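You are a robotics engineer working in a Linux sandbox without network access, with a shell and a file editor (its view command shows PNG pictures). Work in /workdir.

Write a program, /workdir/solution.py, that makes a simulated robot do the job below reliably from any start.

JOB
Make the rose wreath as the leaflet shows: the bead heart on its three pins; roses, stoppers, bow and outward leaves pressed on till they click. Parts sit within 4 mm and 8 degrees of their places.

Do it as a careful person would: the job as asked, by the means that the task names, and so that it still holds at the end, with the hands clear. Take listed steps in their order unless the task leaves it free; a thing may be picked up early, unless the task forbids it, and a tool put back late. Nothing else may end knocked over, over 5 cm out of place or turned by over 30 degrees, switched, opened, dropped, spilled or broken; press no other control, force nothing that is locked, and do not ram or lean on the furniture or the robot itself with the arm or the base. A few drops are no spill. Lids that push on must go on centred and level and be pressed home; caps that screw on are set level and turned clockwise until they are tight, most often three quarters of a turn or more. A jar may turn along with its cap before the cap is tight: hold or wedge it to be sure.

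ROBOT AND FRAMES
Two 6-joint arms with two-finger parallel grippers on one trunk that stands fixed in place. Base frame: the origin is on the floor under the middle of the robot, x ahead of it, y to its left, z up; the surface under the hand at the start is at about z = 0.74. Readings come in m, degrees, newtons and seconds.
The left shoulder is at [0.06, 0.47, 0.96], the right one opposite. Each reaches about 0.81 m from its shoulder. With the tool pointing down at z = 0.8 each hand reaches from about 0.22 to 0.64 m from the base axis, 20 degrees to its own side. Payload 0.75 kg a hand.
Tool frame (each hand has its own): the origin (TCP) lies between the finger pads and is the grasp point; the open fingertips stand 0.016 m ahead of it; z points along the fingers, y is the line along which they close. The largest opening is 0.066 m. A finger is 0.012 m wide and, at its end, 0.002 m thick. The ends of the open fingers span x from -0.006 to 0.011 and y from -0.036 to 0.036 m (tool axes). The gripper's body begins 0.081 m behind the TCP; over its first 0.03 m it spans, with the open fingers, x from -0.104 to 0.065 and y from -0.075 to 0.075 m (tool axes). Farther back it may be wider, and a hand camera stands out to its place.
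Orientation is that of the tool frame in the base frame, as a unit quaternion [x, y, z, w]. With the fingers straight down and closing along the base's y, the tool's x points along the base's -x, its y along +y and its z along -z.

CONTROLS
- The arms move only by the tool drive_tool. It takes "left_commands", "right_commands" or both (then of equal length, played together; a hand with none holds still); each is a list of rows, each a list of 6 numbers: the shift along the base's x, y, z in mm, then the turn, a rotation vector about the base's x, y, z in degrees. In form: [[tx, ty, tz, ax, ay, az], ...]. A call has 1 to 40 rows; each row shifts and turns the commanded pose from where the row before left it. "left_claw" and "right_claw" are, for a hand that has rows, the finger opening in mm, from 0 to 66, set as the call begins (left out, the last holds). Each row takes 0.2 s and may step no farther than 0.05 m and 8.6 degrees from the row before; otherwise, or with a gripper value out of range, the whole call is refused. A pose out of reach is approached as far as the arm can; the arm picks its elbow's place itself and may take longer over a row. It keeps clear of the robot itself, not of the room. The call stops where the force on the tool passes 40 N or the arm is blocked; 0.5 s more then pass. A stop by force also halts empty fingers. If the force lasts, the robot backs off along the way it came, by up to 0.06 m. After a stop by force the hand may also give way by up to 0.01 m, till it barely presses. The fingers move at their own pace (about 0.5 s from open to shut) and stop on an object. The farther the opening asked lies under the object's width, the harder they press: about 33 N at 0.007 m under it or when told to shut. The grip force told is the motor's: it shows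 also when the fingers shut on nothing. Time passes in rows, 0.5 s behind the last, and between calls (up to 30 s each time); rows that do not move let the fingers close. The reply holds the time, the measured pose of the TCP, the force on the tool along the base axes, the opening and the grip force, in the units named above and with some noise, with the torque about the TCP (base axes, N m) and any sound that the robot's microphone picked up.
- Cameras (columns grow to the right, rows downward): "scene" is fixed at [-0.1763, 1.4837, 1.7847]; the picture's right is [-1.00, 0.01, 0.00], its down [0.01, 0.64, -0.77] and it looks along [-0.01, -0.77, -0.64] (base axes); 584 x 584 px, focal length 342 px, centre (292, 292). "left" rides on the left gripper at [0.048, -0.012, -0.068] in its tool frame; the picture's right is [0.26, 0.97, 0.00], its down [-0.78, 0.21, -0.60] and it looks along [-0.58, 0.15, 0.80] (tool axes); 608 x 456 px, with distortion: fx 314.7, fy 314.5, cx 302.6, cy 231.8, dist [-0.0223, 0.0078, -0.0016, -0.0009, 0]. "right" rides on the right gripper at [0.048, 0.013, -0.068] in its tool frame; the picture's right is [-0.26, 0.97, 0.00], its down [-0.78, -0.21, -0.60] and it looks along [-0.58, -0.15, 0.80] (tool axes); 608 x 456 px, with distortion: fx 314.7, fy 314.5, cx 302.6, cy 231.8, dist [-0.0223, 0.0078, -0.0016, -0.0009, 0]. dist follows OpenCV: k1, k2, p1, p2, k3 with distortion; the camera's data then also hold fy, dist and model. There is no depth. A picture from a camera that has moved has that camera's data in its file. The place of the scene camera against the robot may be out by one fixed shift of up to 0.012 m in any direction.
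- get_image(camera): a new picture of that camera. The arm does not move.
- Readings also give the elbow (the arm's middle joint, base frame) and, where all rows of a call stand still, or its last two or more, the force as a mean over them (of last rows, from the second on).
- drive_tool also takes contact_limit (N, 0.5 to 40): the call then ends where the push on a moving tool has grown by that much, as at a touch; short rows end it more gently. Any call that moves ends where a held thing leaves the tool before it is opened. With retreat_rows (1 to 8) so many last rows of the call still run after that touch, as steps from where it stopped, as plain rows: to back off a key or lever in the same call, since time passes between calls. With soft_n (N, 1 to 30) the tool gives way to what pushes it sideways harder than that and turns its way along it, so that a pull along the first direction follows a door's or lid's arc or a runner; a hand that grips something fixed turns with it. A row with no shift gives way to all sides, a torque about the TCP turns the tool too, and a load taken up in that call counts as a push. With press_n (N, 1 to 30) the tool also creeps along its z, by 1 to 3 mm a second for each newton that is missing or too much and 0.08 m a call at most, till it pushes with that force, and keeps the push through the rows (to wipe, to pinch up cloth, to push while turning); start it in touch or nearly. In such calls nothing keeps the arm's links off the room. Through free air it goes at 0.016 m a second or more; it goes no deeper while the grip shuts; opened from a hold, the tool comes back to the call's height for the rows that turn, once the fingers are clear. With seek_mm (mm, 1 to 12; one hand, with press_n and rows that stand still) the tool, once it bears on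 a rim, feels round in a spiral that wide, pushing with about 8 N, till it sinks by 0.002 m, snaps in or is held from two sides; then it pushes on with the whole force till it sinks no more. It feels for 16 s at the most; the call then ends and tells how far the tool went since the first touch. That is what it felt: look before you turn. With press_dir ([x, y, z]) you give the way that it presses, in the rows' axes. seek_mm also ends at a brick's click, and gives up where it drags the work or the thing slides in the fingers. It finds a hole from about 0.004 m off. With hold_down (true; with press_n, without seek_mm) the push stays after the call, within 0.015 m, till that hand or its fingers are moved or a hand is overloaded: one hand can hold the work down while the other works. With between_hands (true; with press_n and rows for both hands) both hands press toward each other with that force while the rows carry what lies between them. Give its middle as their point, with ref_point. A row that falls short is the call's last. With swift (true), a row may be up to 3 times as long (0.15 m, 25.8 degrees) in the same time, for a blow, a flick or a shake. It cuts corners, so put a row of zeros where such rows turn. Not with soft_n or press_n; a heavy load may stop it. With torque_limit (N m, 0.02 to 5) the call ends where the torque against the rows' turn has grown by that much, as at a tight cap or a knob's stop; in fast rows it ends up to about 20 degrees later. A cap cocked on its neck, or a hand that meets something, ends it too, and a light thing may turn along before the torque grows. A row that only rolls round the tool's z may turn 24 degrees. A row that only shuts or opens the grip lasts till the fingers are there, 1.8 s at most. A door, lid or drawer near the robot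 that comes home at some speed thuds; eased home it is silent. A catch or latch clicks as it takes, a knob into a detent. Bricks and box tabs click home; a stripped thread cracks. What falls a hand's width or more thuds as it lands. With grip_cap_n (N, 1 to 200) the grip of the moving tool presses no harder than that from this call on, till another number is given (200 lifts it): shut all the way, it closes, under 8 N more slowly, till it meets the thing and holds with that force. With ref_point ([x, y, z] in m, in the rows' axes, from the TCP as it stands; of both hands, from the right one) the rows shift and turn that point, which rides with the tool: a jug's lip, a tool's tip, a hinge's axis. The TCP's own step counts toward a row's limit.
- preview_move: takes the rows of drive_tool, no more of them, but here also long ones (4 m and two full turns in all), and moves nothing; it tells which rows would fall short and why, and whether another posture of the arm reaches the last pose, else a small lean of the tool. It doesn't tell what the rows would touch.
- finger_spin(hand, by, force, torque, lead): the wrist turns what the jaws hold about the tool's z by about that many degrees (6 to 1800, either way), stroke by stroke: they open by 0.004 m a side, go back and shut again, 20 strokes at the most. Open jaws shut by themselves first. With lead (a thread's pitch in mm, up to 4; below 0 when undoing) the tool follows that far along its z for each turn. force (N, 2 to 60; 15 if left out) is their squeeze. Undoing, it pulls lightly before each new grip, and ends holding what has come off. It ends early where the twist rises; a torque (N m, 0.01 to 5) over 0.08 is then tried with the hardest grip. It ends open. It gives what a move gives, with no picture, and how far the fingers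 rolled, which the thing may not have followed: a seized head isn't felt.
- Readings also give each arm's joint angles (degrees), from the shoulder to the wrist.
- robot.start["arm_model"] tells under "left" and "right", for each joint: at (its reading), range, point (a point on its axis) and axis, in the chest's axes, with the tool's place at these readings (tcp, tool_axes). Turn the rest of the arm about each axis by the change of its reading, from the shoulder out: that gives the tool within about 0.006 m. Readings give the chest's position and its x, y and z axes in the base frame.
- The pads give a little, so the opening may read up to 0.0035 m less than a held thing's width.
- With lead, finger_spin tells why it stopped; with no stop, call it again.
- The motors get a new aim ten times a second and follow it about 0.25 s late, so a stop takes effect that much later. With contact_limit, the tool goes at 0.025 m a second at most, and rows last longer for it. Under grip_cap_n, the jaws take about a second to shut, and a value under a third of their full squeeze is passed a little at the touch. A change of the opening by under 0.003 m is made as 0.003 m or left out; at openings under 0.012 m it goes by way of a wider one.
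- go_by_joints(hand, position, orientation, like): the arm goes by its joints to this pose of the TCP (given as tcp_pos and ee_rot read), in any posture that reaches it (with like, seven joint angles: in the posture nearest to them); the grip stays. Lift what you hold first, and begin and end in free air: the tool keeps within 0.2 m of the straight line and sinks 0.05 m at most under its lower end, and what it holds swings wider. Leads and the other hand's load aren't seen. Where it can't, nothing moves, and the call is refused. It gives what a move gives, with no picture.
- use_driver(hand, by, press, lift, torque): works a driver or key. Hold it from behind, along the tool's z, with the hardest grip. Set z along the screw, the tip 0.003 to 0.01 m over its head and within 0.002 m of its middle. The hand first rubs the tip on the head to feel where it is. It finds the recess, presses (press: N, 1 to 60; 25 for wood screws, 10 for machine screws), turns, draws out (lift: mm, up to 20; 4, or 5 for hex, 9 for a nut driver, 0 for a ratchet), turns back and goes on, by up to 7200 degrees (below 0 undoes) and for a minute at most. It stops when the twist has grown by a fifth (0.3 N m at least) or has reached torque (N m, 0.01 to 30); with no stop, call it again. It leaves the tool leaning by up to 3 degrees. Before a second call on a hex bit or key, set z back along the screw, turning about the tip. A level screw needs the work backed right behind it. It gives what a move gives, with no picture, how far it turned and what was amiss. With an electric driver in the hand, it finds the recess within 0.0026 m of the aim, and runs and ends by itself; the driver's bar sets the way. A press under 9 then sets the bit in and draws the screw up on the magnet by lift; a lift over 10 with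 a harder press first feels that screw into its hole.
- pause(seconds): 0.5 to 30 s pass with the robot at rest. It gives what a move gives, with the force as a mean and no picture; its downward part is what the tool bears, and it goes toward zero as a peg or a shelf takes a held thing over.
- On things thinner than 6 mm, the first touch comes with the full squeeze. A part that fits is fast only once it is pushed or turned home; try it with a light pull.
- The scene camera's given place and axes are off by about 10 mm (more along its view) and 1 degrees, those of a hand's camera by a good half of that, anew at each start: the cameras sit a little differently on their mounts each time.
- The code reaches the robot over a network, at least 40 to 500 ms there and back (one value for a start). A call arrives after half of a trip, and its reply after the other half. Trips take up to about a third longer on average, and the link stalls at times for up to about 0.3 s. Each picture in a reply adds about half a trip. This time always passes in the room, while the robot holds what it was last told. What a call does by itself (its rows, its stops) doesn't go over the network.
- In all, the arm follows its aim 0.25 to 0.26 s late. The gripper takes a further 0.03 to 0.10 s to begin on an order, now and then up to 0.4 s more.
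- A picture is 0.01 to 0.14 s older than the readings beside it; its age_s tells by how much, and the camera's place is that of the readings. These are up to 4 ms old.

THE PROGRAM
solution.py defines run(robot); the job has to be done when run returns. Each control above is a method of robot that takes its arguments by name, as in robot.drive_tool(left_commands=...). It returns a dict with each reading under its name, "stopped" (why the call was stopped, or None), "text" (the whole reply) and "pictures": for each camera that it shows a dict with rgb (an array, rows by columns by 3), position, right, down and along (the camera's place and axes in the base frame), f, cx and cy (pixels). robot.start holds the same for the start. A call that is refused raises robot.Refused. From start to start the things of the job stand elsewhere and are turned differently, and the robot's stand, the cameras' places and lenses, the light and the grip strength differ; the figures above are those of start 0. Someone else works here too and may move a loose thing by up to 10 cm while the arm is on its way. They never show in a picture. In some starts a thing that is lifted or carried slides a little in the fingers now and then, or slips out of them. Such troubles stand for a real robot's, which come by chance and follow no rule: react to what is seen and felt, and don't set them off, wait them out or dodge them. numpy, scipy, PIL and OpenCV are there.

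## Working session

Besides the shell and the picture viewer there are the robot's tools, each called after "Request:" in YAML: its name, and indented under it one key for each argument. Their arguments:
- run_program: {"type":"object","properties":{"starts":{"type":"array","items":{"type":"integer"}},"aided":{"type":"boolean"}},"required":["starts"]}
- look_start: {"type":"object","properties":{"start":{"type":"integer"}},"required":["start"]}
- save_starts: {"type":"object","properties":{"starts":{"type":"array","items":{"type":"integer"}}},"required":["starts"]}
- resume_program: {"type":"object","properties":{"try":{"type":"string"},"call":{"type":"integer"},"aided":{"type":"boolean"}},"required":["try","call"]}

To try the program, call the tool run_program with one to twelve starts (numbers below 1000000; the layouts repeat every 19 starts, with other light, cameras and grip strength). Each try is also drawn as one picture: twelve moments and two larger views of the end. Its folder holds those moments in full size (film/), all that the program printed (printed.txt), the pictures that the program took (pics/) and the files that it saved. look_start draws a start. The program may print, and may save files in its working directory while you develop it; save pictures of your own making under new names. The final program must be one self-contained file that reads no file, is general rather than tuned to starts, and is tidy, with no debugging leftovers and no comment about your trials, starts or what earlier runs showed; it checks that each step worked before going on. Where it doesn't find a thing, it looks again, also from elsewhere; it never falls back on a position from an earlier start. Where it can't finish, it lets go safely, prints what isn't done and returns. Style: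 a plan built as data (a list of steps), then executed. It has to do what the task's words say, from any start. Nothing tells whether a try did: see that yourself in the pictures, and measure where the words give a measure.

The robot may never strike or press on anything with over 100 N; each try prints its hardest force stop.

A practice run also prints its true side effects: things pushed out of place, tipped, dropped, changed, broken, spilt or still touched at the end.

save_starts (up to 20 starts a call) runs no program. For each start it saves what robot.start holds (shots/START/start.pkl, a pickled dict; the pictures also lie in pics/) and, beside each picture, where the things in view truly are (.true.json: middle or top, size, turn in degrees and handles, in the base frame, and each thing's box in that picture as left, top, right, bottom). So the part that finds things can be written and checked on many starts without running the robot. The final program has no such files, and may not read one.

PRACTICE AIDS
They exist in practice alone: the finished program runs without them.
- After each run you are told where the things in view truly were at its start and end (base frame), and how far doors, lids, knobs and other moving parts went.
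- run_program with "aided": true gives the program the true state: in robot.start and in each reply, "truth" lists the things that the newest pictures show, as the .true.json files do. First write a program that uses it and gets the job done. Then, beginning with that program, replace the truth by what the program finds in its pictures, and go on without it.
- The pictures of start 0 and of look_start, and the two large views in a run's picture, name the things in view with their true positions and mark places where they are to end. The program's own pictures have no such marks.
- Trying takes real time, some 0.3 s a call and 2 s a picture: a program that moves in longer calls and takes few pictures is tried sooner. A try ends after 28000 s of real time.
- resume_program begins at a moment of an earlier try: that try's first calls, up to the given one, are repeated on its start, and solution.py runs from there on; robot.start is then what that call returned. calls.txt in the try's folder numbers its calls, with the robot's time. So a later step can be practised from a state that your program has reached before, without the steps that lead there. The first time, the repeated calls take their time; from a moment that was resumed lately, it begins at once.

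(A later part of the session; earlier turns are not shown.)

```bash
cd /workdir; cat src/g_room.py src/h_bench.py
```

```text
# ---------------------------------------------------------------- room for the hand, and ways to hold a part

BENCH = Area((0.1, -0.62), (0.86, 0.8))
PINCH = np.array([0.0025, 0, 0.010])
HOVER = 0.055
LEANS = (-25, -10, 0, 8, 16, 22, 27, 32, 37, 42, 48)
DECK_EDGE, DECK_TOP = 0.18, 0.84
LEAFLET_WIDTH, LEAFLET_HEIGHT, LEAFLET_LEAN = 0.42, 0.27, rad(30)
FORM_POSTS = [(x, y, radius, 0.018) for radius, places in [
    (0.091, mirrored((70, 77))), (0.075, mirrored((15, 45))), (0.07, mirrored((-40, 0))), (0.039, mirrored((-88, 0))),
    (0.017, mirrored((-122, 0)))] for x, y in places]

# How a part is handled: its bulk as upright posts (x, y, radius, top), the width and height of the place where it
# is pinched, the opening to come down with, and the hand's best heading against the part (none if it is round).
Grasp = namedtuple("Grasp", "posts width height opening heading")
ROSE_GRASP = Grasp([(0, 0, 0.0225, 0.04)], 0.045, 0.026, 0.06, None)
GRASPS = {
    "red rose": ROSE_GRASP, "cream rose": ROSE_GRASP, "pink rose": ROSE_GRASP,
    "stopper": Grasp([(0, 0, 0.009, 0.02)], 0.018, 0.014, 0.033, None),
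    "leaf sprig": Grasp([(0, 0, 0.008, 0.019)] + [(x, y, 0.013, 0.011) for x, y in mirrored((20, 10), (35, 12))],
                        0.016, 0.012, 0.034, 0),
    "bow": Grasp([(0, 0, 0.009, 0.02)] + [(x, y, 0.013, 0.012) for x, y in mirrored((0, 18), (0, 32), (-28, 13))],
                 0.018, 0.013, 0.034, 90),
    "bead heart": Grasp([(x, y, *size) for x, y, _ in BEAD_MIDDLES for size in ((0.0072, 0.011), (0.005, 0.015))]
                        + [(x, y, 0.0077, 0.003) for x, y in PINS], 0.015, 0.0098, 0.03, None),
}


@functools.cache
def hand_points(side, opening):
    """Points on the outside of a hand, in the tool's frame."""
    tip, root = FINGER[:4], FINGER[4:8]
    levels = [tip + (root - tip) * share for share in (0, 0.08, 0.18, 0.27, 0.36, 0.46, 0.58, 0.75, 1)]
    finger = np.vstack(levels + [(level[1] + level[3]) / 2 for level in levels]) + (0, opening / 2, 0)
    lens = 13 if side == "right" else -13
    body = [box((-28, 0, 28), range(-75, 76, 25), (-81,)), box((-30, 30), (-75, 0, 75), (-125,))]
    camera = box((35, 65), (lens - 18, lens, lens + 18), (-68, -82, -100))
    back = [box((-104, -80, -55), (-30, 0, 30), (-92,)), box((-104,), (-30, 0, 30), (-100, -110, -122, -135, -150))]
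    return np.vstack([finger, finger * (1, -1, 1), *body, camera, *back])


def hand_shape(side, opening):
    """A hand as convex pieces: its two fingers, and all that lies behind them."""
    points = hand_points(side, opening)
    fingers = [(FINGER + (0, opening / 2, 0)) * (1, way, 1) for way in (1, -1)]
    return fingers + [np.vstack([points[points[:, 2] < -0.06], box((-30, 30), (-45, 45), (-55, -230))])]


def posts_at(posts, pose):
    return [(*apply(pose, (x, y, 0))[:2], radius, pose[2, 3] - TABLE + top) for x, y, radius, top in posts]


class Obstacles:
    """Upright posts and the leaning leaflet. For each level it holds the distance to the nearest post."""

    STEP, LEVELS, FAR = 0.002, 36, 0.03

    def __init__(self, posts, leaflet):
        self.leaflet = leaflet
        self.field = np.full((self.LEVELS, *BENCH.points.shape[:2]), self.FAR, np.float32)
        for x, y, radius, top in posts:
            (i, k), (j, m) = BENCH.cells(np.array([x, y]) + np.array([[-1], [1]]) * (radius + self.FAR))
            gap = norm(BENCH.points[i:k, j:m] - (x, y), axis=2) - radius
            own = self.field[:min(int(top / self.STEP) + 1, self.LEVELS - 1), i:k, j:m]
            np.minimum(own, gap, out=own)

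    def clearance(self, poses, points):
        """For each pose, the least distance of these points of it from any obstacle."""
        x, y, z = np.moveaxis(poses[..., :3, :3] @ points.T + poses[..., :3, 3:], -2, 0)
        levels = np.clip(np.floor((z - TABLE) / self.STEP), 0, self.LEVELS - 1)
        cells = [levels, (x - BENCH.low[0]) / CELL, (y - BENCH.low[1]) / CELL]
        gaps = np.minimum(map_coordinates(self.field, cells, order=1, mode="nearest"), 3 * (z - TABLE))
        if self.leaflet is not None:
            x, y, z = np.moveaxis(apply(inv(self.leaflet), np.stack([x, y, z], -1)), -1, 0)
            ahead = z * np.sin(LEAFLET_LEAN) - x * np.cos(LEAFLET_LEAN)
            gaps = np.minimum(gaps, np.max([ahead, abs(y) - LEAFLET_WIDTH / 2, z - LEAFLET_HEIGHT], 0) - 0.006)
        return gaps.min(-1)


def deck_clearance(told_poses, points):
    """The room to the front of the robot's own deck, from which the arms keep off."""
    x, _, z = np.moveaxis(told_poses[..., :3, :3] @ points.T + told_poses[..., :3, 3:], -2, 0)
    return np.maximum(x - DECK_EDGE, z - DECK_TOP).min(-1)


def hover(tools):
    """The poses above these and back along the fingers, from which their grasp points are in good view."""
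    return frame(tools[..., :3, :3], tools[..., :3, 3] + HOVER * ((0, 0, 1) - tools[..., :3, 2] * (1, 1, 0)))


def pinching(point, heading, lean, roll=0.0):
    return tool_pose(point, heading, lean, roll) @ frame(pos=-PINCH)


@functools.cache
def holds(kind):
    """The tool's poses in the part's frame by which it may be held, and what speaks against each.

    The bead heart is pinched between two beads that lie abreast of its centre of mass, so that it hangs level."""
    grasp, ways = GRASPS[kind], []
    if kind == "bead heart":
        for one, other in zip(BEAD_MIDDLES, np.roll(BEAD_MIDDLES, 1, 0)):
            (x, y, _), along = (one + other) / 2, (other - one) / norm(other - one)
            lever = abs((BEAD_MIDDLES.mean(0) - (x, y, 0)) @ along)
            for way, lean, roll in itertools.product((1, -1), (-10, 0, 10, 20), (-14, -7, 0, 7, 14)):
                if lever < 0.025:
                    point, heading = (x, y, grasp.height + abs(roll) / 7000), np.arctan2(*way * along[1::-1])
                    ways.append((pinching(point, heading, rad(lean), rad(roll)),
                                 (lever / 0.015) ** 2 + (lean / 15) ** 2 + (roll / 10) ** 2))
    else:
        for heading in [0] if is_round(kind) else range(0, 360, 15):
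            askew = 0 if is_round(kind) else abs((heading - grasp.heading + 90) % 180 - 90)
            ways += [(pinching((0, 0, grasp.height + 0.0025 * (askew > 20)), rad(heading), rad(lean)),
                      ((lean - 4) / 18) ** 2 + min(askew / 15, 2.5) ** 2) for lean in LEANS]
    return np.array([pose for pose, _ in ways]), np.array([cost for _, cost in ways])


def is_round(kind):
    return GRASPS[kind].heading is None and kind != "bead heart"


def turns(count):
    return np.array([level(0, 0, 0, yaw) for yaw in np.arange(count) * 2 * np.pi / count])


def effort(arm, tools, opening, obstacles):
    """What speaks against each of these tool poses: joints near their ends, a twisted forearm, little room."""
    margin = np.minimum(arm.margin(tools), arm.margin(hover(tools)))
    joints, points = arm.joints_for(tools), hand_points(arm.side, opening)
    cost = (joints[..., 3] / rad(22)) ** 2 + 3 * np.clip(1 - margin / rad(18), 0, 1) ** 2
    cost += 10 * np.clip(1 - margin / rad(4), 0, 1) ** 2
    cost[(margin < 0) | (cost > 16)] = np.inf
    able = np.isfinite(cost)
    for some in np.array_split(np.argwhere(able), able.sum() // 2000 + 1):
        some = tuple(some.T)
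        for gaps, least in ((obstacles.clearance(tools[some], points), -0.007),
                            (deck_clearance(arm.forward(joints[some]), points), 0.0)):
            cost[some] += np.where(gaps > least, (np.clip(0.008 - gaps, 0, 1) / 0.0033) ** 2, np.inf)
    return cost


# ---------------------------------------------------------------- what stands on the bench

STOCK = {"red rose": 2, "cream rose": 3, "pink rose": 6, "bead heart": 1, "leaf sprig": 4, "bow": 1, "stopper": 3}
CALIBRATION_VIEWS = [  # turn, lean, range and sideways offset
    (0, 0, 0.26, 0), (50, -5, 0.24, 0), (90, 0, 0.28, 0), (25, 22, 0.2, 0.05), (0, 35, 0.2, 0),
    (-25, 22, 0.2, -0.05), (-90, 0, 0.28, 0), (-50, -5, 0.24, 0), (0, -20, 0.22, 0), (20, 5, 0.18, -0.05)]
SURVEY_VIEWS = {"right": [(0.45, -0.13, 5), (0.45, -0.36, 5), (0.23, -0.36, 0), (0.23, -0.12, 0)],
                "left": [(0.46, 0.2, 5), (0.48, 0.5, 5), (0.23, 0.5, 0), (0.23, 0.22, 0)]}
SAFE_HEIGHT = TABLE + 0.105
MAT_TINTS = (-9, 0.14), (-0.08, 0.3)


def home_for(form):
    """Where the form is to be kept: where it stands, but in easy reach and with room for the bow before the deck."""
    x = apply(form, (*BOW_PEG, 0))[0] - DECK_EDGE
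    return shifted(form, (np.clip(x, 0.055, 0.085) - x, 0, 0))


class Part:
    """A part of the wreath. Slot is its pose on the form once it is there. If not sure, it may have tipped over."""

    def __init__(self, kind, pose, sure=True):
        self.kind, self.pose, self.sure, self.slot = kind, pose, sure, None
        self.look, self.grasp = LOOKS[kind], GRASPS[kind]

    @property
    def middle(self):
        return apply(self.pose, np.mean(self.grasp.posts, 0)[:3] * (1, 1, 0))


class Bench:
    """The two arms and what their cameras have found."""

    def __init__(self, robot):
        self.robot = robot
        self.arms = [Arm(robot, side) for side in HANDS]
        self.form = self.form_home = self.leaflet = self.bare = None
        self.parts, self.clutter = [], []
        self.busy, self.doubts, self.surveys = set(self.arms), [], 0

    @property
    def placed(self):
        return [part for part in self.parts if part.slot is not None]

    # -- moving about

    def obstacles(self, without=None):
        posts = list(self.clutter)
        if self.form is not None:
            posts += posts_at(FORM_POSTS + [(x, y, 0.0025, top) for x, y, _, top in GREEN_PEGS]
                              + [(x, y, 0.002, PIN_TOP) for x, y in PINS], self.form)
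        for part in self.others(without):
            posts += posts_at(part.grasp.posts, self.place_of(part))
        return Obstacles(posts, self.leaflet)

    def travel(self, arm, pose, hang=0.02, **options):
        """Take the tool up, across and down to a pose. Hang is how far a load reaches below the tool."""
        for other in self.busy - {arm}:
            self.park(other)
        self.busy.add(arm)
        here, lowest = arm.pose, SAFE_HEIGHT + hang - 0.02
        first, last = (arm.eased(raised(m, max(lowest - m[2, 3], 0))) for m in (here, pose))
        if norm(pose[:2, 3] - here[:2, 3]) < 0.012 and norm(turn_between(here, pose)) < rad(12):
            stopped = arm.glide(pose, **options)
        else:
            path = arm.line(here, first, 0.03) + self.crossing(arm, first, last)
            if norm(arm.eased(pose) - pose) > 0.001:  # a long swing may overshoot: near full reach, aim the rest anew
                stopped = arm.follow(path) or arm.glide(pose, 0.025, **options)
            else:
                stopped = arm.follow(path + arm.line(last, pose, 0.025), **options)
        if stopped:
            raise Trouble(f"the {arm.side} arm was stopped on its way")

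    def crossing(self, arm, first, last):
        """A swing from one pose to another, drawn in toward the shoulder where the leaflet is in the way."""
        q0, q1 = arm.joints_for(first), arm.joints_for(last)
        n = int(max(distance(first, last) / 0.035, abs(q1 - q0).max() / rad(8))) + 1
        obstacles, shares = Obstacles([], self.leaflet), np.arange(1, n + 1) / n
        for inward in (0, 0.04, 0.08, 0.12):
            poses = np.array([arm.pose_at(q0 + (q1 - q0) * t) for t in shares])
            poses[:, 2, 3] = first[2, 3] + (last[2, 3] - first[2, 3]) * shares
            outward = poses[:, :2, 3] - arm.shoulder[:2]
            poses[:, :2, 3] -= outward / norm(outward, axis=1)[:, None] * (inward * np.sin(np.pi * shares))[:, None]
            if n < 3 or obstacles.clearance(poses[:-1], hand_points(arm.side, 0.066)).min() > 0.008:
                break
        return [*arm.joints_for(arm.eased(poses[:-1])), q1]

    def park(self, arm):
        side = np.sign(arm.shoulder[1])
        self.busy = {arm}
        self.travel(arm, tool_pose((0.3, 0.42 * side, 0.98), rad(-12) * side, 0))
        self.busy = set()

    def view_from(self, arm, point, turn=0, lean=0, far=0.24, aside=0, shoot=True):
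        """Take a picture of a point from about this far; turn and lean are in degrees. None if out of reach."""
        pose = tool_pose((0, 0, 0), arm.bearing(point) + rad(turn), rad(lean))
        camera = pose @ arm.mount
        pose[:3, 3] = point + pose[:3, 1] * aside - camera[:3, :3] @ (0, -0.22, 0.975) * far - camera[:3, 3]
        pose[2, 3] = max(pose[2, 3], SAFE_HEIGHT)
        obstacles = Obstacles([], self.leaflet)
        for back in np.arange(0, 0.25, 0.01):
            there = shifted(pose, rot_z(arm.bearing(point)) @ (-back, 0, 0))
            if arm.margin(there) > 0.2 and obstacles.clearance(there, hand_points(arm.side, 0.066)) > 0.01:
                self.travel(arm, there, rest=3, claw=0.066)
                return arm.look() if shoot else None
        return None

    # -- the form

    def calibrate(self):
        """Learn how each arm and its camera truly stand. It begins anew if the form is moved meanwhile."""
        guesses = [guess_form(View(arm, self.robot.start["pictures"][arm.side])) for arm in self.arms]
        for least in (6, 6, 4):
            form = self.study_form(self.seek_form(guesses), least)
            if form is not None:
                self.form, self.form_home = form, home_for(form)
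                note("calib", errors=[a.errors for a in self.arms], form=form)  #dbg
                return
            guesses = []
            for arm in self.arms:
                arm.set_errors(np.zeros(18))
        raise Trouble("the cameras could not be calibrated on the form")

    def seek_form(self, guesses):
        """The form's rough pose: the best of these guesses, or of further ones from above the bench."""
        for arm, (x, y, lean) in [(arm, place) for arm in self.arms for place in SURVEY_VIEWS[arm.side][::-1]]:
            if any(score >= 6 for _, score in guesses):
                break
            self.travel(arm, tool_pose((x, y / 2, 1.03), 0, rad(lean)), rest=3)
            guesses = guesses + [guess_form(arm.look())]
        form, score = max(guesses, key=lambda guess: guess[1])
        say("form guess", score, len(guesses))  #dbg
        if score < 4:
            raise Trouble("the heart form was not found")
        return form

    def study_form(self, form, least):
        """Fit both arms to the form's pegs from many sides. Returns the form's pose if enough views agree on it."""
        views = []
        for arm in self.arms:
            for number, way in enumerate(CALIBRATION_VIEWS):
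                view = self.view_from(arm, apply(form, (0.02, 0, 0.03)), *way)
                if view is not None and match_pegs(view, form, 70) >= 6:
                    views.append(view)
                if views and number in (0, 2, len(CALIBRATION_VIEWS) - 1):
                    form = adjust(self.arms, views, form)
            misfits = np.array([np.median(norm(peg_gaps(view, form), axis=1)) for view in views])
            say("calib", arm.side, len(views), np.sort(misfits)[-3:], abs(arm.errors / ERROR_SPREAD).max(), arm.errors[:3] * 1e3, np.degrees(arm.errors[3:12]))  #dbg
            if sum(view.arm is arm for view in views) < least or (misfits > 1.2).sum() > 6 - least:
                return None
        return form if max(abs(arm.errors / ERROR_SPREAD).max() for arm in self.arms) < 27 / least else None

    def place_of(self, part):
        return part.pose if part.slot is None else self.form @ part.slot

    def others(self, part):
        return [other for other in self.parts if other is not part]

    def cover(self, view, parts):
        """Mask of what these parts cover in a view."""
        mask = np.zeros_like(view.fingers)
        for part in parts:
            mask |= view.cover(part.look.pieces, self.place_of(part))
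        return cv2.dilate(mask, disc(5))

    def locate_form(self, views, slot, without=None):
        """Take up the form's place anew, from its outline and its free pegs, above all the one at this slot."""
        def stands_at(peg, pose):
            return norm(peg.mean(0)[:2] - pose[:2, 3]) < 0.005

        free = [peg for peg in PEG_SHAPES if not any(stands_at(peg, part.slot) for part in self.placed)]
        own = [peg for peg in free if stands_at(peg, slot)]
        outlines, pegs = [], []
        for view in views:
            hidden = self.cover(view, self.others(without))
            outlines.append(Sight(view, FORM, LOOKS["form"].mix, hidden, 0.3))
            pegs += [Sight(view, some, (-1, 0, 0), hidden, weight) for some, weight in ((free, 1), (own, 2)) if some]
        spread = np.array([0.003, 0.003, 1e-5, 1e-4, 1e-4, 0.01])
        for shift in [(0, 0, 0), *circle(0.011, n=6)]:
            rough = fit(outlines, shifted(self.form, shift), spread, (20, 12), self.form @ slot)
            result = fit(outlines + pegs, rough.pose, spread, (8, 5, 3, 3), rough.pose @ slot)
            say("   form", (result.pose @ slot - self.form @ slot)[:2, 3] * 1e3, np.degrees(yaw_of(result.pose)), "q", result.quality, result.seen)  #dbg
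            if result.quality > 0.6:
                self.form = result.pose
                return True
        return False

    def find_form(self, views):
        """Find the form again, even if it has been moved far."""
        if not self.locate_form(views, np.eye(4)):
            for _, pose in spot(views, "form", Area.around(self.form[:3, 3], 0.35), 0.3)[:1]:
                outlines = [Sight(view, FORM, LOOKS["form"].mix) for view in views]
                self.form = fit(outlines, pose, reaches=(16, 12, 8)).pose
                self.locate_form(views, np.eye(4))
        if distance(self.form, self.form_home) > 0.045:
            self.form_home = home_for(self.form)

    # -- the loose parts

    def survey(self):
        """Look over the whole bench, and list the loose parts and whatever else is in the way."""
        views, aside = [], (0, 0.04, -0.04)[self.surveys % 3]
        self.surveys += 1
        for arm in self.arms[::-1]:
            for x, y, lean in SURVEY_VIEWS[arm.side]:
                pose = tool_pose((x, y + aside * np.sign(y), 1.03), rad(-12) * np.sign(y), rad(lean))
                self.travel(arm, pose, rest=3, claw=0.066)
                note("survey")  #dbg
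                views.append(arm.look())
        self.find_form(views)
        self.parts = self.placed
        for view in views:
            view.hide(self.cover(view, self.placed))
        self.take_stock(views)
        self.map_clutter(views)
        say("survey", {k: [(p.pose[:2, 3] * 1e3).round().astype(int).tolist() + ['?'] * (not p.sure) for p in self.parts if p.kind == k and p.slot is None] for k in STOCK}, None if self.leaflet is None else self.leaflet[:2, 3], len(self.clutter))  #dbg

    def take_stock(self, views):
        """Add the likeliest candidates till each kind is complete.

        Last come those that lie off the work mat or have given trouble at that place before, and mere strays."""
        mat = BENCH.plan(views, [view.tinted((-0.2, 0.14), (-0.08, 0.08)) - 0.5 for view in views], 0)[0] > 0
        mat = cv2.morphologyEx(mat.astype(np.uint8), cv2.MORPH_OPEN, disc(15))
        away = cv2.distanceTransform(1 - mat, cv2.DIST_L2, 5) * CELL

        def off_mat(part):
            return away[BENCH.cells(part.middle)] > 0.07

        def doubt(part):
            failures = sum(other.kind == part.kind and norm(other.middle - part.middle) < 0.02 for other in self.doubts)
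            return failures + (not part.sure) + 4 * off_mat(part)

        found = {kind: self.candidates(views, kind, BENCH, 0.6) for kind in STOCK}
        for doubtful, (kind, count) in itertools.product((False, True), STOCK.items()):
            if doubtful and self.count(kind) < count and is_round(kind):
                found[kind] += [part for part in self.strays(views, kind) if not off_mat(part)]
            for part in sorted(found[kind], key=doubt):
                if self.count(kind) < count and (doubtful or not doubt(part)) and self.is_new(part):
                    part.sure = not doubtful or not is_round(kind) or off_mat(part)
                    self.parts.append(part)

    def count(self, kind):
        return sum(part.kind == kind for part in self.parts)

    def unknown(self, view):
        """Mask of the pixels that show neither the mat, nor the form, nor a listed part."""
        known = cv2.dilate(self.cover(view, self.parts) | view.cover(FORM, self.form), disc(13))
        return (1 - view.tinted(*MAT_TINTS)) * (1 - known)

    def strays(self, views, kind):
        """Unlisted things with a kind's size and some of its colour: they may be parts that have tipped over."""
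        look, masks = LOOKS[kind], [self.unknown(view) for view in views]
        total, count = BENCH.plan(views, [mask - 0.5 for mask in masks], look.plane / 1.4)
        masks = [mask * view.tinted(look.warm, look.green) for mask, view in zip(masks, views)]
        coloured = BENCH.plan(views, masks, look.plane / 1.4)[0]
        share = blur(coloured / np.maximum(count, 1), 0.3 * GRASPS[kind].width / CELL)
        matches = [(score * min(share[BENCH.cells(pose[:3, 3])], 0.3), pose)
                   for score, pose in best_matches(BENCH, total / np.maximum(count, 1), stencils(kind), 0.5)]
        say("   strays", kind, [(np.round(s, 3), (p[:2, 3] * 1e3).round().tolist()) for s, p in sorted(matches, key=lambda match: -match[0])[:5]])  #dbg
        return [Part(kind, pose, False) for score, pose in sorted(matches, key=lambda match: -match[0]) if score > 0.03]

    def is_new(self, part, without=None):
        """Whether no listed loose part is at this place already. Others may lie inside the bead heart."""
        rivals = [other for other in self.others(without)
                  if other.slot is None and (other.kind == "bead heart") == (part.kind == "bead heart")]
        return all(norm(part.middle - other.middle) > (0.034 if "rose" in other.kind else 0.022) for other in rivals)

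    def candidates(self, views, kind, area, least):
        """Upright parts of a kind that stand free of the form, the likeliest first."""
        look, found = LOOKS[kind], []
        form = hull(apply(self.form, np.vstack(FORM) * 0.93)[:, :2])
        for group in [views] if kind == "bead heart" else [[view] for view in views]:
            matches = spot(group, kind, area, least * (0.7 if kind == "bead heart" else 1))
            sights = [Sight(view, look.pieces, look.mix) for view in group] if matches else []
            for score, pose in matches:
                if look.turns > 1:
                    pose, quality, _ = fit(sights, pose, reaches=(12, 6, 4))
                    score *= quality
                if score > 0.6 * least and cv2.pointPolygonTest(form, pose[:2, 3].tolist(), False) < 0:
                    found.append((score, Part(kind, pose)))
        return [part for _, part in sorted(found, key=lambda match: -match[0])]

    def map_clutter(self, views):
        """Map the bare mat. The leaflet is told by its long front edge; other unknown things count as obstacles."""
        total, count = BENCH.plan(views, [view.tinted(*MAT_TINTS) for view in views], 0)
        self.bare = cv2.morphologyEx((total > 0.5).astype(np.uint8), cv2.MORPH_OPEN, disc(3))
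        strip, patterns = box((0, 24), (-500 * LEAFLET_WIDTH, 500 * LEAFLET_WIDTH), (0,)), []
        for yaw in rad(np.arange(-24, 25, 2)):
            inner = footprint([strip], yaw)
            band = cv2.dilate(inner | footprint([strip - (0.024, 0, 0)], yaw), np.ones((1, 17))) - inner
            patterns.append((yaw, (inner / inner.sum() - band / band.sum()).astype(np.float32)))
        matches = best_matches(BENCH, (0.5 - self.bare) * (count > 0), patterns, 0.5)
        farthest = BENCH.points[-1, 0, 0] - 0.1
        self.leaflet = next((pose for _, pose in matches if self.form[0, 3] < pose[0, 3] < farthest), None)
        strange = BENCH.plan(views, [self.unknown(view) for view in views], 0)[0]
        ground = cv2.morphologyEx(1 - self.bare, cv2.MORPH_OPEN, np.ones((65, 65)))
        clutter = cv2.erode(((strange > count - 0.5) & (count > 0) & (ground == 0)).astype(np.uint8), disc(5))
        self.clutter = [(x, y, 0.007, 0.05) for x, y in BENCH.points[::4, ::4][clutter[::4, ::4] > 0]]
```

```bash
cd /workdir; sed -n 1,330p src/j_job.py
```

```text
# ---------------------------------------------------------------- handling the parts

Step = namedtuple("Step", "kind slot peg")
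Move = namedtuple("Move", "cost arm part tool spot")
RELAY_COST = 5.0
SPARE_OPENING = 0.006
ROLLS = rad(np.linspace(-13.5, 13.5, 19))
EYELETS = np.array([(x, y, 0) for x, y in PINS])

# How far a part is likely to be off, along and about three axes, after each of these things.
SHUTTING = np.array([0.002, 0.002, 0.0003, 0.005, 0.005, 0.06])
SLIDING = np.array([0.0002, 0.0002, 0.002, 0.001, 0.001, 0.001])
TIPPING = np.array([0.0005, 0.0002, 0.002, 0.005, 0.1, 0.03])
ROLLING = np.array([0.002, 0.0004, 0.0015, 0.001, 0.001, 0.0001])
PRESENTING = np.array([0.003, 0.003, 0.003, 0.001, 0.001, 0.0001])
CARRYING = np.array([0.003, 0.003, 0.003, 0.04, 0.04, 0.03])
PRESSING = np.array([0.001, 0.001, 0.0005, 0.005, 0.005, 0.2])


class Held:
    """A part in a hand. Grip is the part's pose in the tool's frame."""

    def __init__(self, arm, part, view):
        self.arm, self.part, self.first_view = arm, part, view
        self.grip = self.first_grip = self.rolled = inv(view.tool) @ part.pose
        self.roll_scores = []

    @property
    def pose(self):
        return self.arm.pose @ self.grip

    @property
    def pieces(self):
        return self.flattened(self.grip)

    @property
    def hang(self):
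        """How far the part reaches below the tool."""
        return self.arm.pose[2, 3] - apply(self.pose, np.vstack([*self.pieces, (0, 0, 0)]))[:, 2].min()

    @property
    def tilt(self):
        """How far the part has turned in the fingers since they shut."""
        return norm(turn_between(self.first_grip, self.grip))

    @property
    def there(self):
        return self.arm.read("grip_width") > 0.35 * self.part.grasp.width

    @property
    def masked(self):
        """Whether the camera looks from so far behind a sprig's socket that it sees too little of the leaves."""
        return self.part.kind == "leaf sprig" and (inv(self.first_grip) @ self.arm.mount)[0, 3] < -0.058

    def flattened(self, grip):
        """The part's shape under the squeeze of the fingers, if it lies so in them."""
        pieces, ratio = self.part.look.pieces, (self.arm.read("grip_width") + 0.0009) / self.part.grasp.width
        return pieces if pieces is BEADS else squashed(pieces, grip[1, :3], min(ratio, 1))

    def feel(self):
        if not self.there:
            raise Trouble(f"the {self.part.kind} slipped out of the fingers")

    def measure(self):
        """Find the part's exact place in the fingers as they have just shut on it."""
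        view, rose = self.first_view, self.part.look.pieces is ROSE
        sights = [Sight(view, self.pieces, self.part.look.mix)]
        result = fit(sights, self.pose, SHUTTING)
        if rose and result.quality < 0.72:
            result = best_fit([result, fit_turned(sights, self.pose, SHUTTING)])
        say("   shut", (result.pose - self.pose)[:3, 3] * 1e3, np.degrees(turn_between(self.pose, result.pose)), result.quality, "w", self.arm.read("grip_width") * 1e3, "g", self.arm.read("grasp_force"), "grip", (inv(view.tool) @ result.pose)[:3, 3] * 1e3)  #dbg
        if result.quality > 0.4:
            self.grip = self.first_grip = self.rolled = inv(view.tool) @ result.pose

    def seen_by(self, helper):
        """A view of the part by the other hand."""
        self.arm.settle()
        view = helper.look()
        hand = hand_shape(self.arm.side, self.arm.read("grip_width"))
        view.hide(cv2.dilate(view.cover(hand, self.arm.pose), disc(9)))
        return view

    def check(self, view):
        """Take up from a view how far the part has slid or tipped in the fingers. Returns how well the view agrees."""
        self.feel()
        up = self.first_grip[:3, 2]
        ahead = np.cross((0, 1, 0), up)
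        pivot = frame(np.c_[ahead, np.cross(up, ahead), up], apply(self.first_grip, (0, 0, self.part.grasp.height)))
        if self.part.grasp.heading is not None and not self.masked:
            self.read_roll(view, view.tool, ROLLING)
        slid, tipped = (self.refit(view, self.rolled, pivot, spread) for spread in (SLIDING, TIPPING))
        result = tipped if tipped.quality > slid.quality + 0.15 else slid
        say("   held", (inv(pivot) @ result.pose @ inv(self.first_grip) @ pivot)[:3, 3] * 1e3, np.degrees(turn_between(self.first_grip, result.pose)), "q", result.quality, tipped.quality, result.seen, "w", self.arm.read("grip_width") * 1e3)  #dbg
        if result.quality > 0.3:
            self.grip = result.pose
        return result.quality

    def read_roll(self, view, tool, spread):
        """Find the roll about the socket that suits all views best; each roll is squeezed differently."""
        sight, scores = Sight(view, None, self.part.look.mix), []
        grip = shifted(self.first_grip, (0, -self.first_grip[1, 3], 0))
        for roll in ROLLS:
            start = grip @ level(0, 0, 0, roll)
            sight.pieces = self.flattened(start)
            scores.append(fit([sight], tool @ start, spread, (8, 5, 3), tool @ frame(pos=grip[:3, 3])).quality)
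        self.roll_scores.append(scores)
        weights = np.exp(np.mean(self.roll_scores, 0) / 0.02)
        self.rolled = grip @ level(0, 0, 0, weights @ ROLLS / weights.sum())
        say("   roll", np.degrees(weights @ ROLLS / weights.sum()), np.round(scores, 2)[::2] if self.masked else max(scores))  #dbg

    def refit(self, view, start, pivot, spread):
        if self.part.look.pieces is ROSE:
            return follow_texture(self.first_view, self.pieces, start, view, spread, pivot)
        sights = [Sight(view, self.flattened(start), self.part.look.mix)]
        tries = {slide: fit(sights, view.tool @ start @ level(0, 0, slide, 0), spread, (8, 5, 3, 3), view.tool @ pivot)
                 for slide in (0, -0.005, 0.005, -0.01)}
        best = tries[max(tries, key=lambda slide: tries[slide].quality - 30 * abs(slide))]
        return best._replace(pose=inv(view.tool) @ best.pose)

    def under_deck(self, pose):
        """How far the part would have to come out from this pose to be clear of the robot's deck."""
        return max(DECK_EDGE + 0.005 - apply(pose, np.vstack(self.pieces))[:, 0].min(), 0)

    def cover(self, view):
        return cv2.dilate(view.cover(self.pieces, self.pose), disc(9))


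class Search:
    """The odds of where a peg truly is, against where it was seen."""

    OFFSETS = np.stack(np.meshgrid(*[np.arange(-12, 13) * 0.0005] * 2, [0.0], indexing="ij"), -1)[:, :, 0]

    def __init__(self):
        far = norm(self.OFFSETS, axis=2)
        self.odds = np.exp(-0.5 * (far / 0.001) ** 2) + 0.03 * np.exp(-0.5 * (far / 0.0025) ** 2)

    def aim(self):
        return self.OFFSETS.reshape(-1, 3)[blur(self.odds, 2).argmax()]

    def missed(self, offset):
        self.odds *= 1 - 0.85 * np.exp(-(norm(self.OFFSETS[..., :2] - offset[:2], axis=2) / 0.0014) ** 4)


class Worker(Bench):
    """Plans and carries out the steps."""

    def __init__(self, robot):
        super().__init__(robot)
        self.part = self.held = self.aim = None
        self.bad_aims, self.flaws, self.stale = [], [], True

    # -- planning

    def effort(self, arm, tools, opening, obstacles):
        """The effort at these tool poses, raised for those that are like one at which this arm has failed."""
        cost = effort(arm, tools, opening, obstacles)
        for bad in [tool for other, tool in self.bad_aims if other is arm]:
            gaps = tools - bad
            cost += 3 * ((norm(gaps[..., :3, 3], axis=-1) < 0.02) & (norm(gaps[..., :3, :3], axis=(-1, -2)) < 0.6))
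        return cost

    def efforts(self, arm, kind, poses, opening, obstacles, count):
        """For each pose of a part and each hold: the least effort, and the tool's pose for it."""
        ways, costs = holds(kind)
        tools = np.array(poses)[:, None, None] @ turns(count if is_round(kind) else 1)[:, None] @ ways
        cost = self.effort(arm, tools, opening, obstacles) + costs / 2
        return cost.min(1), np.take_along_axis(tools, cost.argmin(1)[:, None, :, None, None], 1)[:, 0]

    def choose(self, step, loose):
        """The best next move toward a step: one of these parts straight to its place, or to a spot for a new grasp."""
        kind, grasp = step.kind, GRASPS[step.kind]
        moves, picks, seat = [], {}, self.form @ step.slot
        for part in loose:
            obstacles = self.obstacles(part)
            for arm in self.arms:
                pick, tools = self.efforts(arm, kind, [part.pose], grasp.opening, obstacles, 36)
                place, ends = self.efforts(arm, kind, [seat], grasp.width + SPARE_OPENING, obstacles, 48)
                if kind == "bead heart":  # the far side stays free for the other hand to watch from
                    place[(ends - self.form)[..., 1, 3] * arm.shoulder[1] < 0] = np.inf
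                picks[part, arm] = pick[0], tools[0], place[0]
                best = (pick + place).argmin()
                moves.append(Move((pick + place).min(), arm, part, tools[0, best], None))
        if moves and min(move.cost for move in moves) > RELAY_COST + 1 and kind != "bead heart":
            moves += self.relays(kind, picks)
        move = min(moves, key=lambda move: move.cost, default=None)
        if move is None or not np.isfinite(move.cost):
            self.doubts += loose
            raise Trouble(f"no {kind} is in sight and in reach")
        return move

    def free_spots(self, kind, obstacles, front=DECK_EDGE):
        """Poses on the bare mat, clear of all else, at which a part of this kind may be put down."""
        cells = BENCH.points[::8, ::8][cv2.erode(cv2.dilate(self.bare, disc(41)), disc(77))[::8, ::8] > 0]
        cells = cells[cells[:, 0] > front]
        cells = cells[np.argsort(np.max([norm(cells - arm.shoulder[:2], axis=1) for arm in self.arms], 0))]
        poses = np.array([level(x, y, TABLE, 0) for x, y in cells])[:, None] @ turns(1 if is_round(kind) else 8)
        rims = np.vstack([circle(radius, 0.006, 12) + (x, y, 0) for x, y, radius, _ in GRASPS[kind].posts])
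        middles = np.array([(x, y, 0.006) for x, y, _, _ in GRASPS[kind].posts])
        free = obstacles.clearance(poses, np.vstack([rims, middles])) > 0.012
        free &= deck_clearance(poses, rims) > 0.012
        return poses[free][:100 if is_round(kind) else 240]

    def relays(self, kind, picks):
        grasp, obstacles, moves = GRASPS[kind], self.obstacles(), []
        spots = self.free_spots(kind, obstacles)
        if not len(spots):
            return moves
        there = {arm: self.efforts(arm, kind, spots, grasp.opening, obstacles, 18)[0] for arm in self.arms}
        onward = np.min([(there[arm] + place).min(1) for (_, arm), (_, _, place) in picks.items()], 0)
        for (part, arm), (pick, tools, _) in picks.items():
            costs = pick + there[arm] + onward[:, None]
            i, best = np.unravel_index(costs.argmin(), costs.shape)
            moves.append(Move(RELAY_COST + 0.7 * costs[i, best], arm, part, tools[best], spots[i]))
        return moves

    def best_pose(self, held, pose, opening):
        """The pose itself, or for a round part that turn of it which suits the hand best."""
        poses = pose @ turns(72 if is_round(held.part.kind) else 1)
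        costs = self.effort(held.arm, poses @ inv(held.grip), opening, self.obstacles(held.part))
        if not np.isfinite(costs.min()):
            raise Trouble(f"the {held.part.kind} can't be put there as it is held")
        return poses[costs.argmin()]

    # -- picking up and putting down

    def inspect(self, view, part):
        """Measure a loose part's pose from a near view; it may have been moved a little."""
        view.hide(self.cover(view, self.placed))
        look = part.look
        sights = [Sight(view, look.pieces, look.mix)]
        area = Area.around(part.pose[:3, 3], 0.06)
        near = [] if look.pieces is BEADS else self.candidates([view], part.kind, area, 0.45)
        for pose in [other.pose for other in near if self.is_new(other, part)][:2] + [part.pose]:
            result = fit_turned(sights, pose) if look.pieces is ROSE else fit(sights, pose)
            say("   inspect", (result.pose - part.pose)[:2, 3] * 1e3, result.quality, result.seen)  #dbg
            if result.quality > 0.6 and result.seen > 15:
                part.pose = result.pose if look.pieces is not STOPPER else frame(pos=result.pose[:3, 3])
                return
        raise Trouble(f"the {part.kind} is no longer where it was")

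    def reach_down(self, arm, tool, claw=None):
        """Bring the open fingers exactly to a pose just below them. Returns whether they got there."""
        for trust in (1, 0.6, 0.6, 0.6):
            touched = arm.nudge(tool, PINCH, trust=trust, claw=claw) or arm.read("ft_force")[2] > 15
            miss = apply(arm.pose, PINCH) - apply(tool, PINCH)
            if touched:
                arm.relax()
            if touched or norm(miss) < 0.0018:
                break
        say("   at", miss * 1e3, trust, "TOUCHED" * bool(touched))  #dbg
        return norm(miss) < 0.0045 and miss[2] < 0.0028

    def take(self, arm, part, tool):
        """Bring the open fingers down to this pose and shut them on a part."""
        self.aim, claw = (arm, tool), None
        stopped = arm.glide(raised(tool, 0.016), 0.012)
        if part.kind == "bead heart" and not stopped:  # only half shut do the fingers get down past the eyelets
            self.reach_down(arm, raised(tool, 0.004))
            claw = part.grasp.width + SPARE_OPENING
        if stopped or not self.reach_down(arm, tool, claw):
            raise Trouble(f"the fingers did not get down to the {part.kind}")
        arm.send([], rest=4, claw=0)
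        note("shut", kind=part.kind, pose=part.pose)  #dbg
        view = arm.look()
        if not 0.5 * part.grasp.width < arm.read("grip_width") < part.grasp.width + 0.003:
            raise Trouble(f"the fingers did not close on the {part.kind}")
        across = view.tool[:3, 1] * (1, 1, 0)
        part.pose = shifted(part.pose, across * (across @ (apply(view.tool, PINCH) - apply(tool, PINCH))))
        self.held = Held(arm, part, view)
        return self.held

    def pick(self, arm, part, tool):
        """Take an upright part. Returns None if it stands so far from where it was that a new plan is needed."""
        planned = part.pose
        self.travel(arm, hover(tool), claw=part.grasp.opening)
        note("hover", kind=part.kind, pose=part.pose)  #dbg
        self.inspect(arm.look(), part)
        if norm((part.pose - planned)[:2, 3]) > 0.012:
            return None
        tool = shifted(tool, (part.pose - planned)[:3, 3]) if is_round(part.kind) else part.pose @ inv(planned) @ tool
        held = self.take(arm, part, tool)
        held.measure()
        if held.under_deck(held.pose):
            arm.glide(shifted(arm.pose, (held.under_deck(held.pose) + 0.003, 0, 0.01)), 0.005)
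        return held

    def let_go(self, arm, opening):
        arm.relax()
        arm.send([], rest=3, claw=opening)
        self.held = None
        arm.glide(hover(arm.pose), 0.012)

    def carry(self, held, pose):
        self.travel(held.arm, pose @ inv(held.grip), hang=max(held.hang - 0.005, 0.02))
        note("carried", kind=held.part.kind, grip=held.grip)  #dbg
        view = held.arm.look()
        held.check(view)
        view.hide(held.cover(view))
        return view

    def set_down(self, held, spot):
        arm, part = held.arm, held.part
        spot = self.best_pose(held, spot, part.grasp.opening)
        self.carry(held, raised(spot, 0.03))
        arm.glide(raised(spot, 0.012) @ inv(held.grip), 0.01)
        for trust in (1, 0, 0):
            arm.nudge(raised(spot, -0.002) @ inv(held.grip), held.grip[:3, 3], rest=3, trust=trust)
            if (held.pose - spot)[2, 3] < 0.0015:
                break
        say("   set", (held.pose - spot)[:3, 3] * 1e3)  #dbg
        part.pose = level(*held.pose[:2, 3], TABLE, yaw_of(held.pose))
        self.let_go(arm, part.grasp.opening)

    # -- parts that have tipped over

    def examine(self, part):
        """Look at a doubtful part from three sides, and return the pose in which it rests."""
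        point, views = part.middle, []
        arm = min(self.arms, key=lambda arm: norm(point - arm.shoulder))
        for turn, lean in ((0, 0), (70, 20), (-70, 20), (130, 10), (-130, 10)):
            if len(views) < 3 and point[0] - (0.08 + 0.002 * lean) * np.cos(arm.bearing(point) + rad(turn)) > DECK_EDGE:
                note("examine", kind=part.kind, point=point)  #dbg
                views += filter(None, [self.view_from(arm, point + (0, 0, 0.015), turn, lean, 0.2)])
        for view in views:
            view.hide(self.cover(view, self.others(part)))
        pose, score = lying(views, part.kind, point)
        say("EXAMINE", part.kind, point[:2] * 1e3, len(views), "tilt", np.degrees(np.arccos(pose[2, 2])), "score", score, "call", self.robot.n)  #dbg
        if score < 0.35:
            raise Trouble(f"what was taken for a {part.kind} is none")
        if part.kind == "stopper":
```

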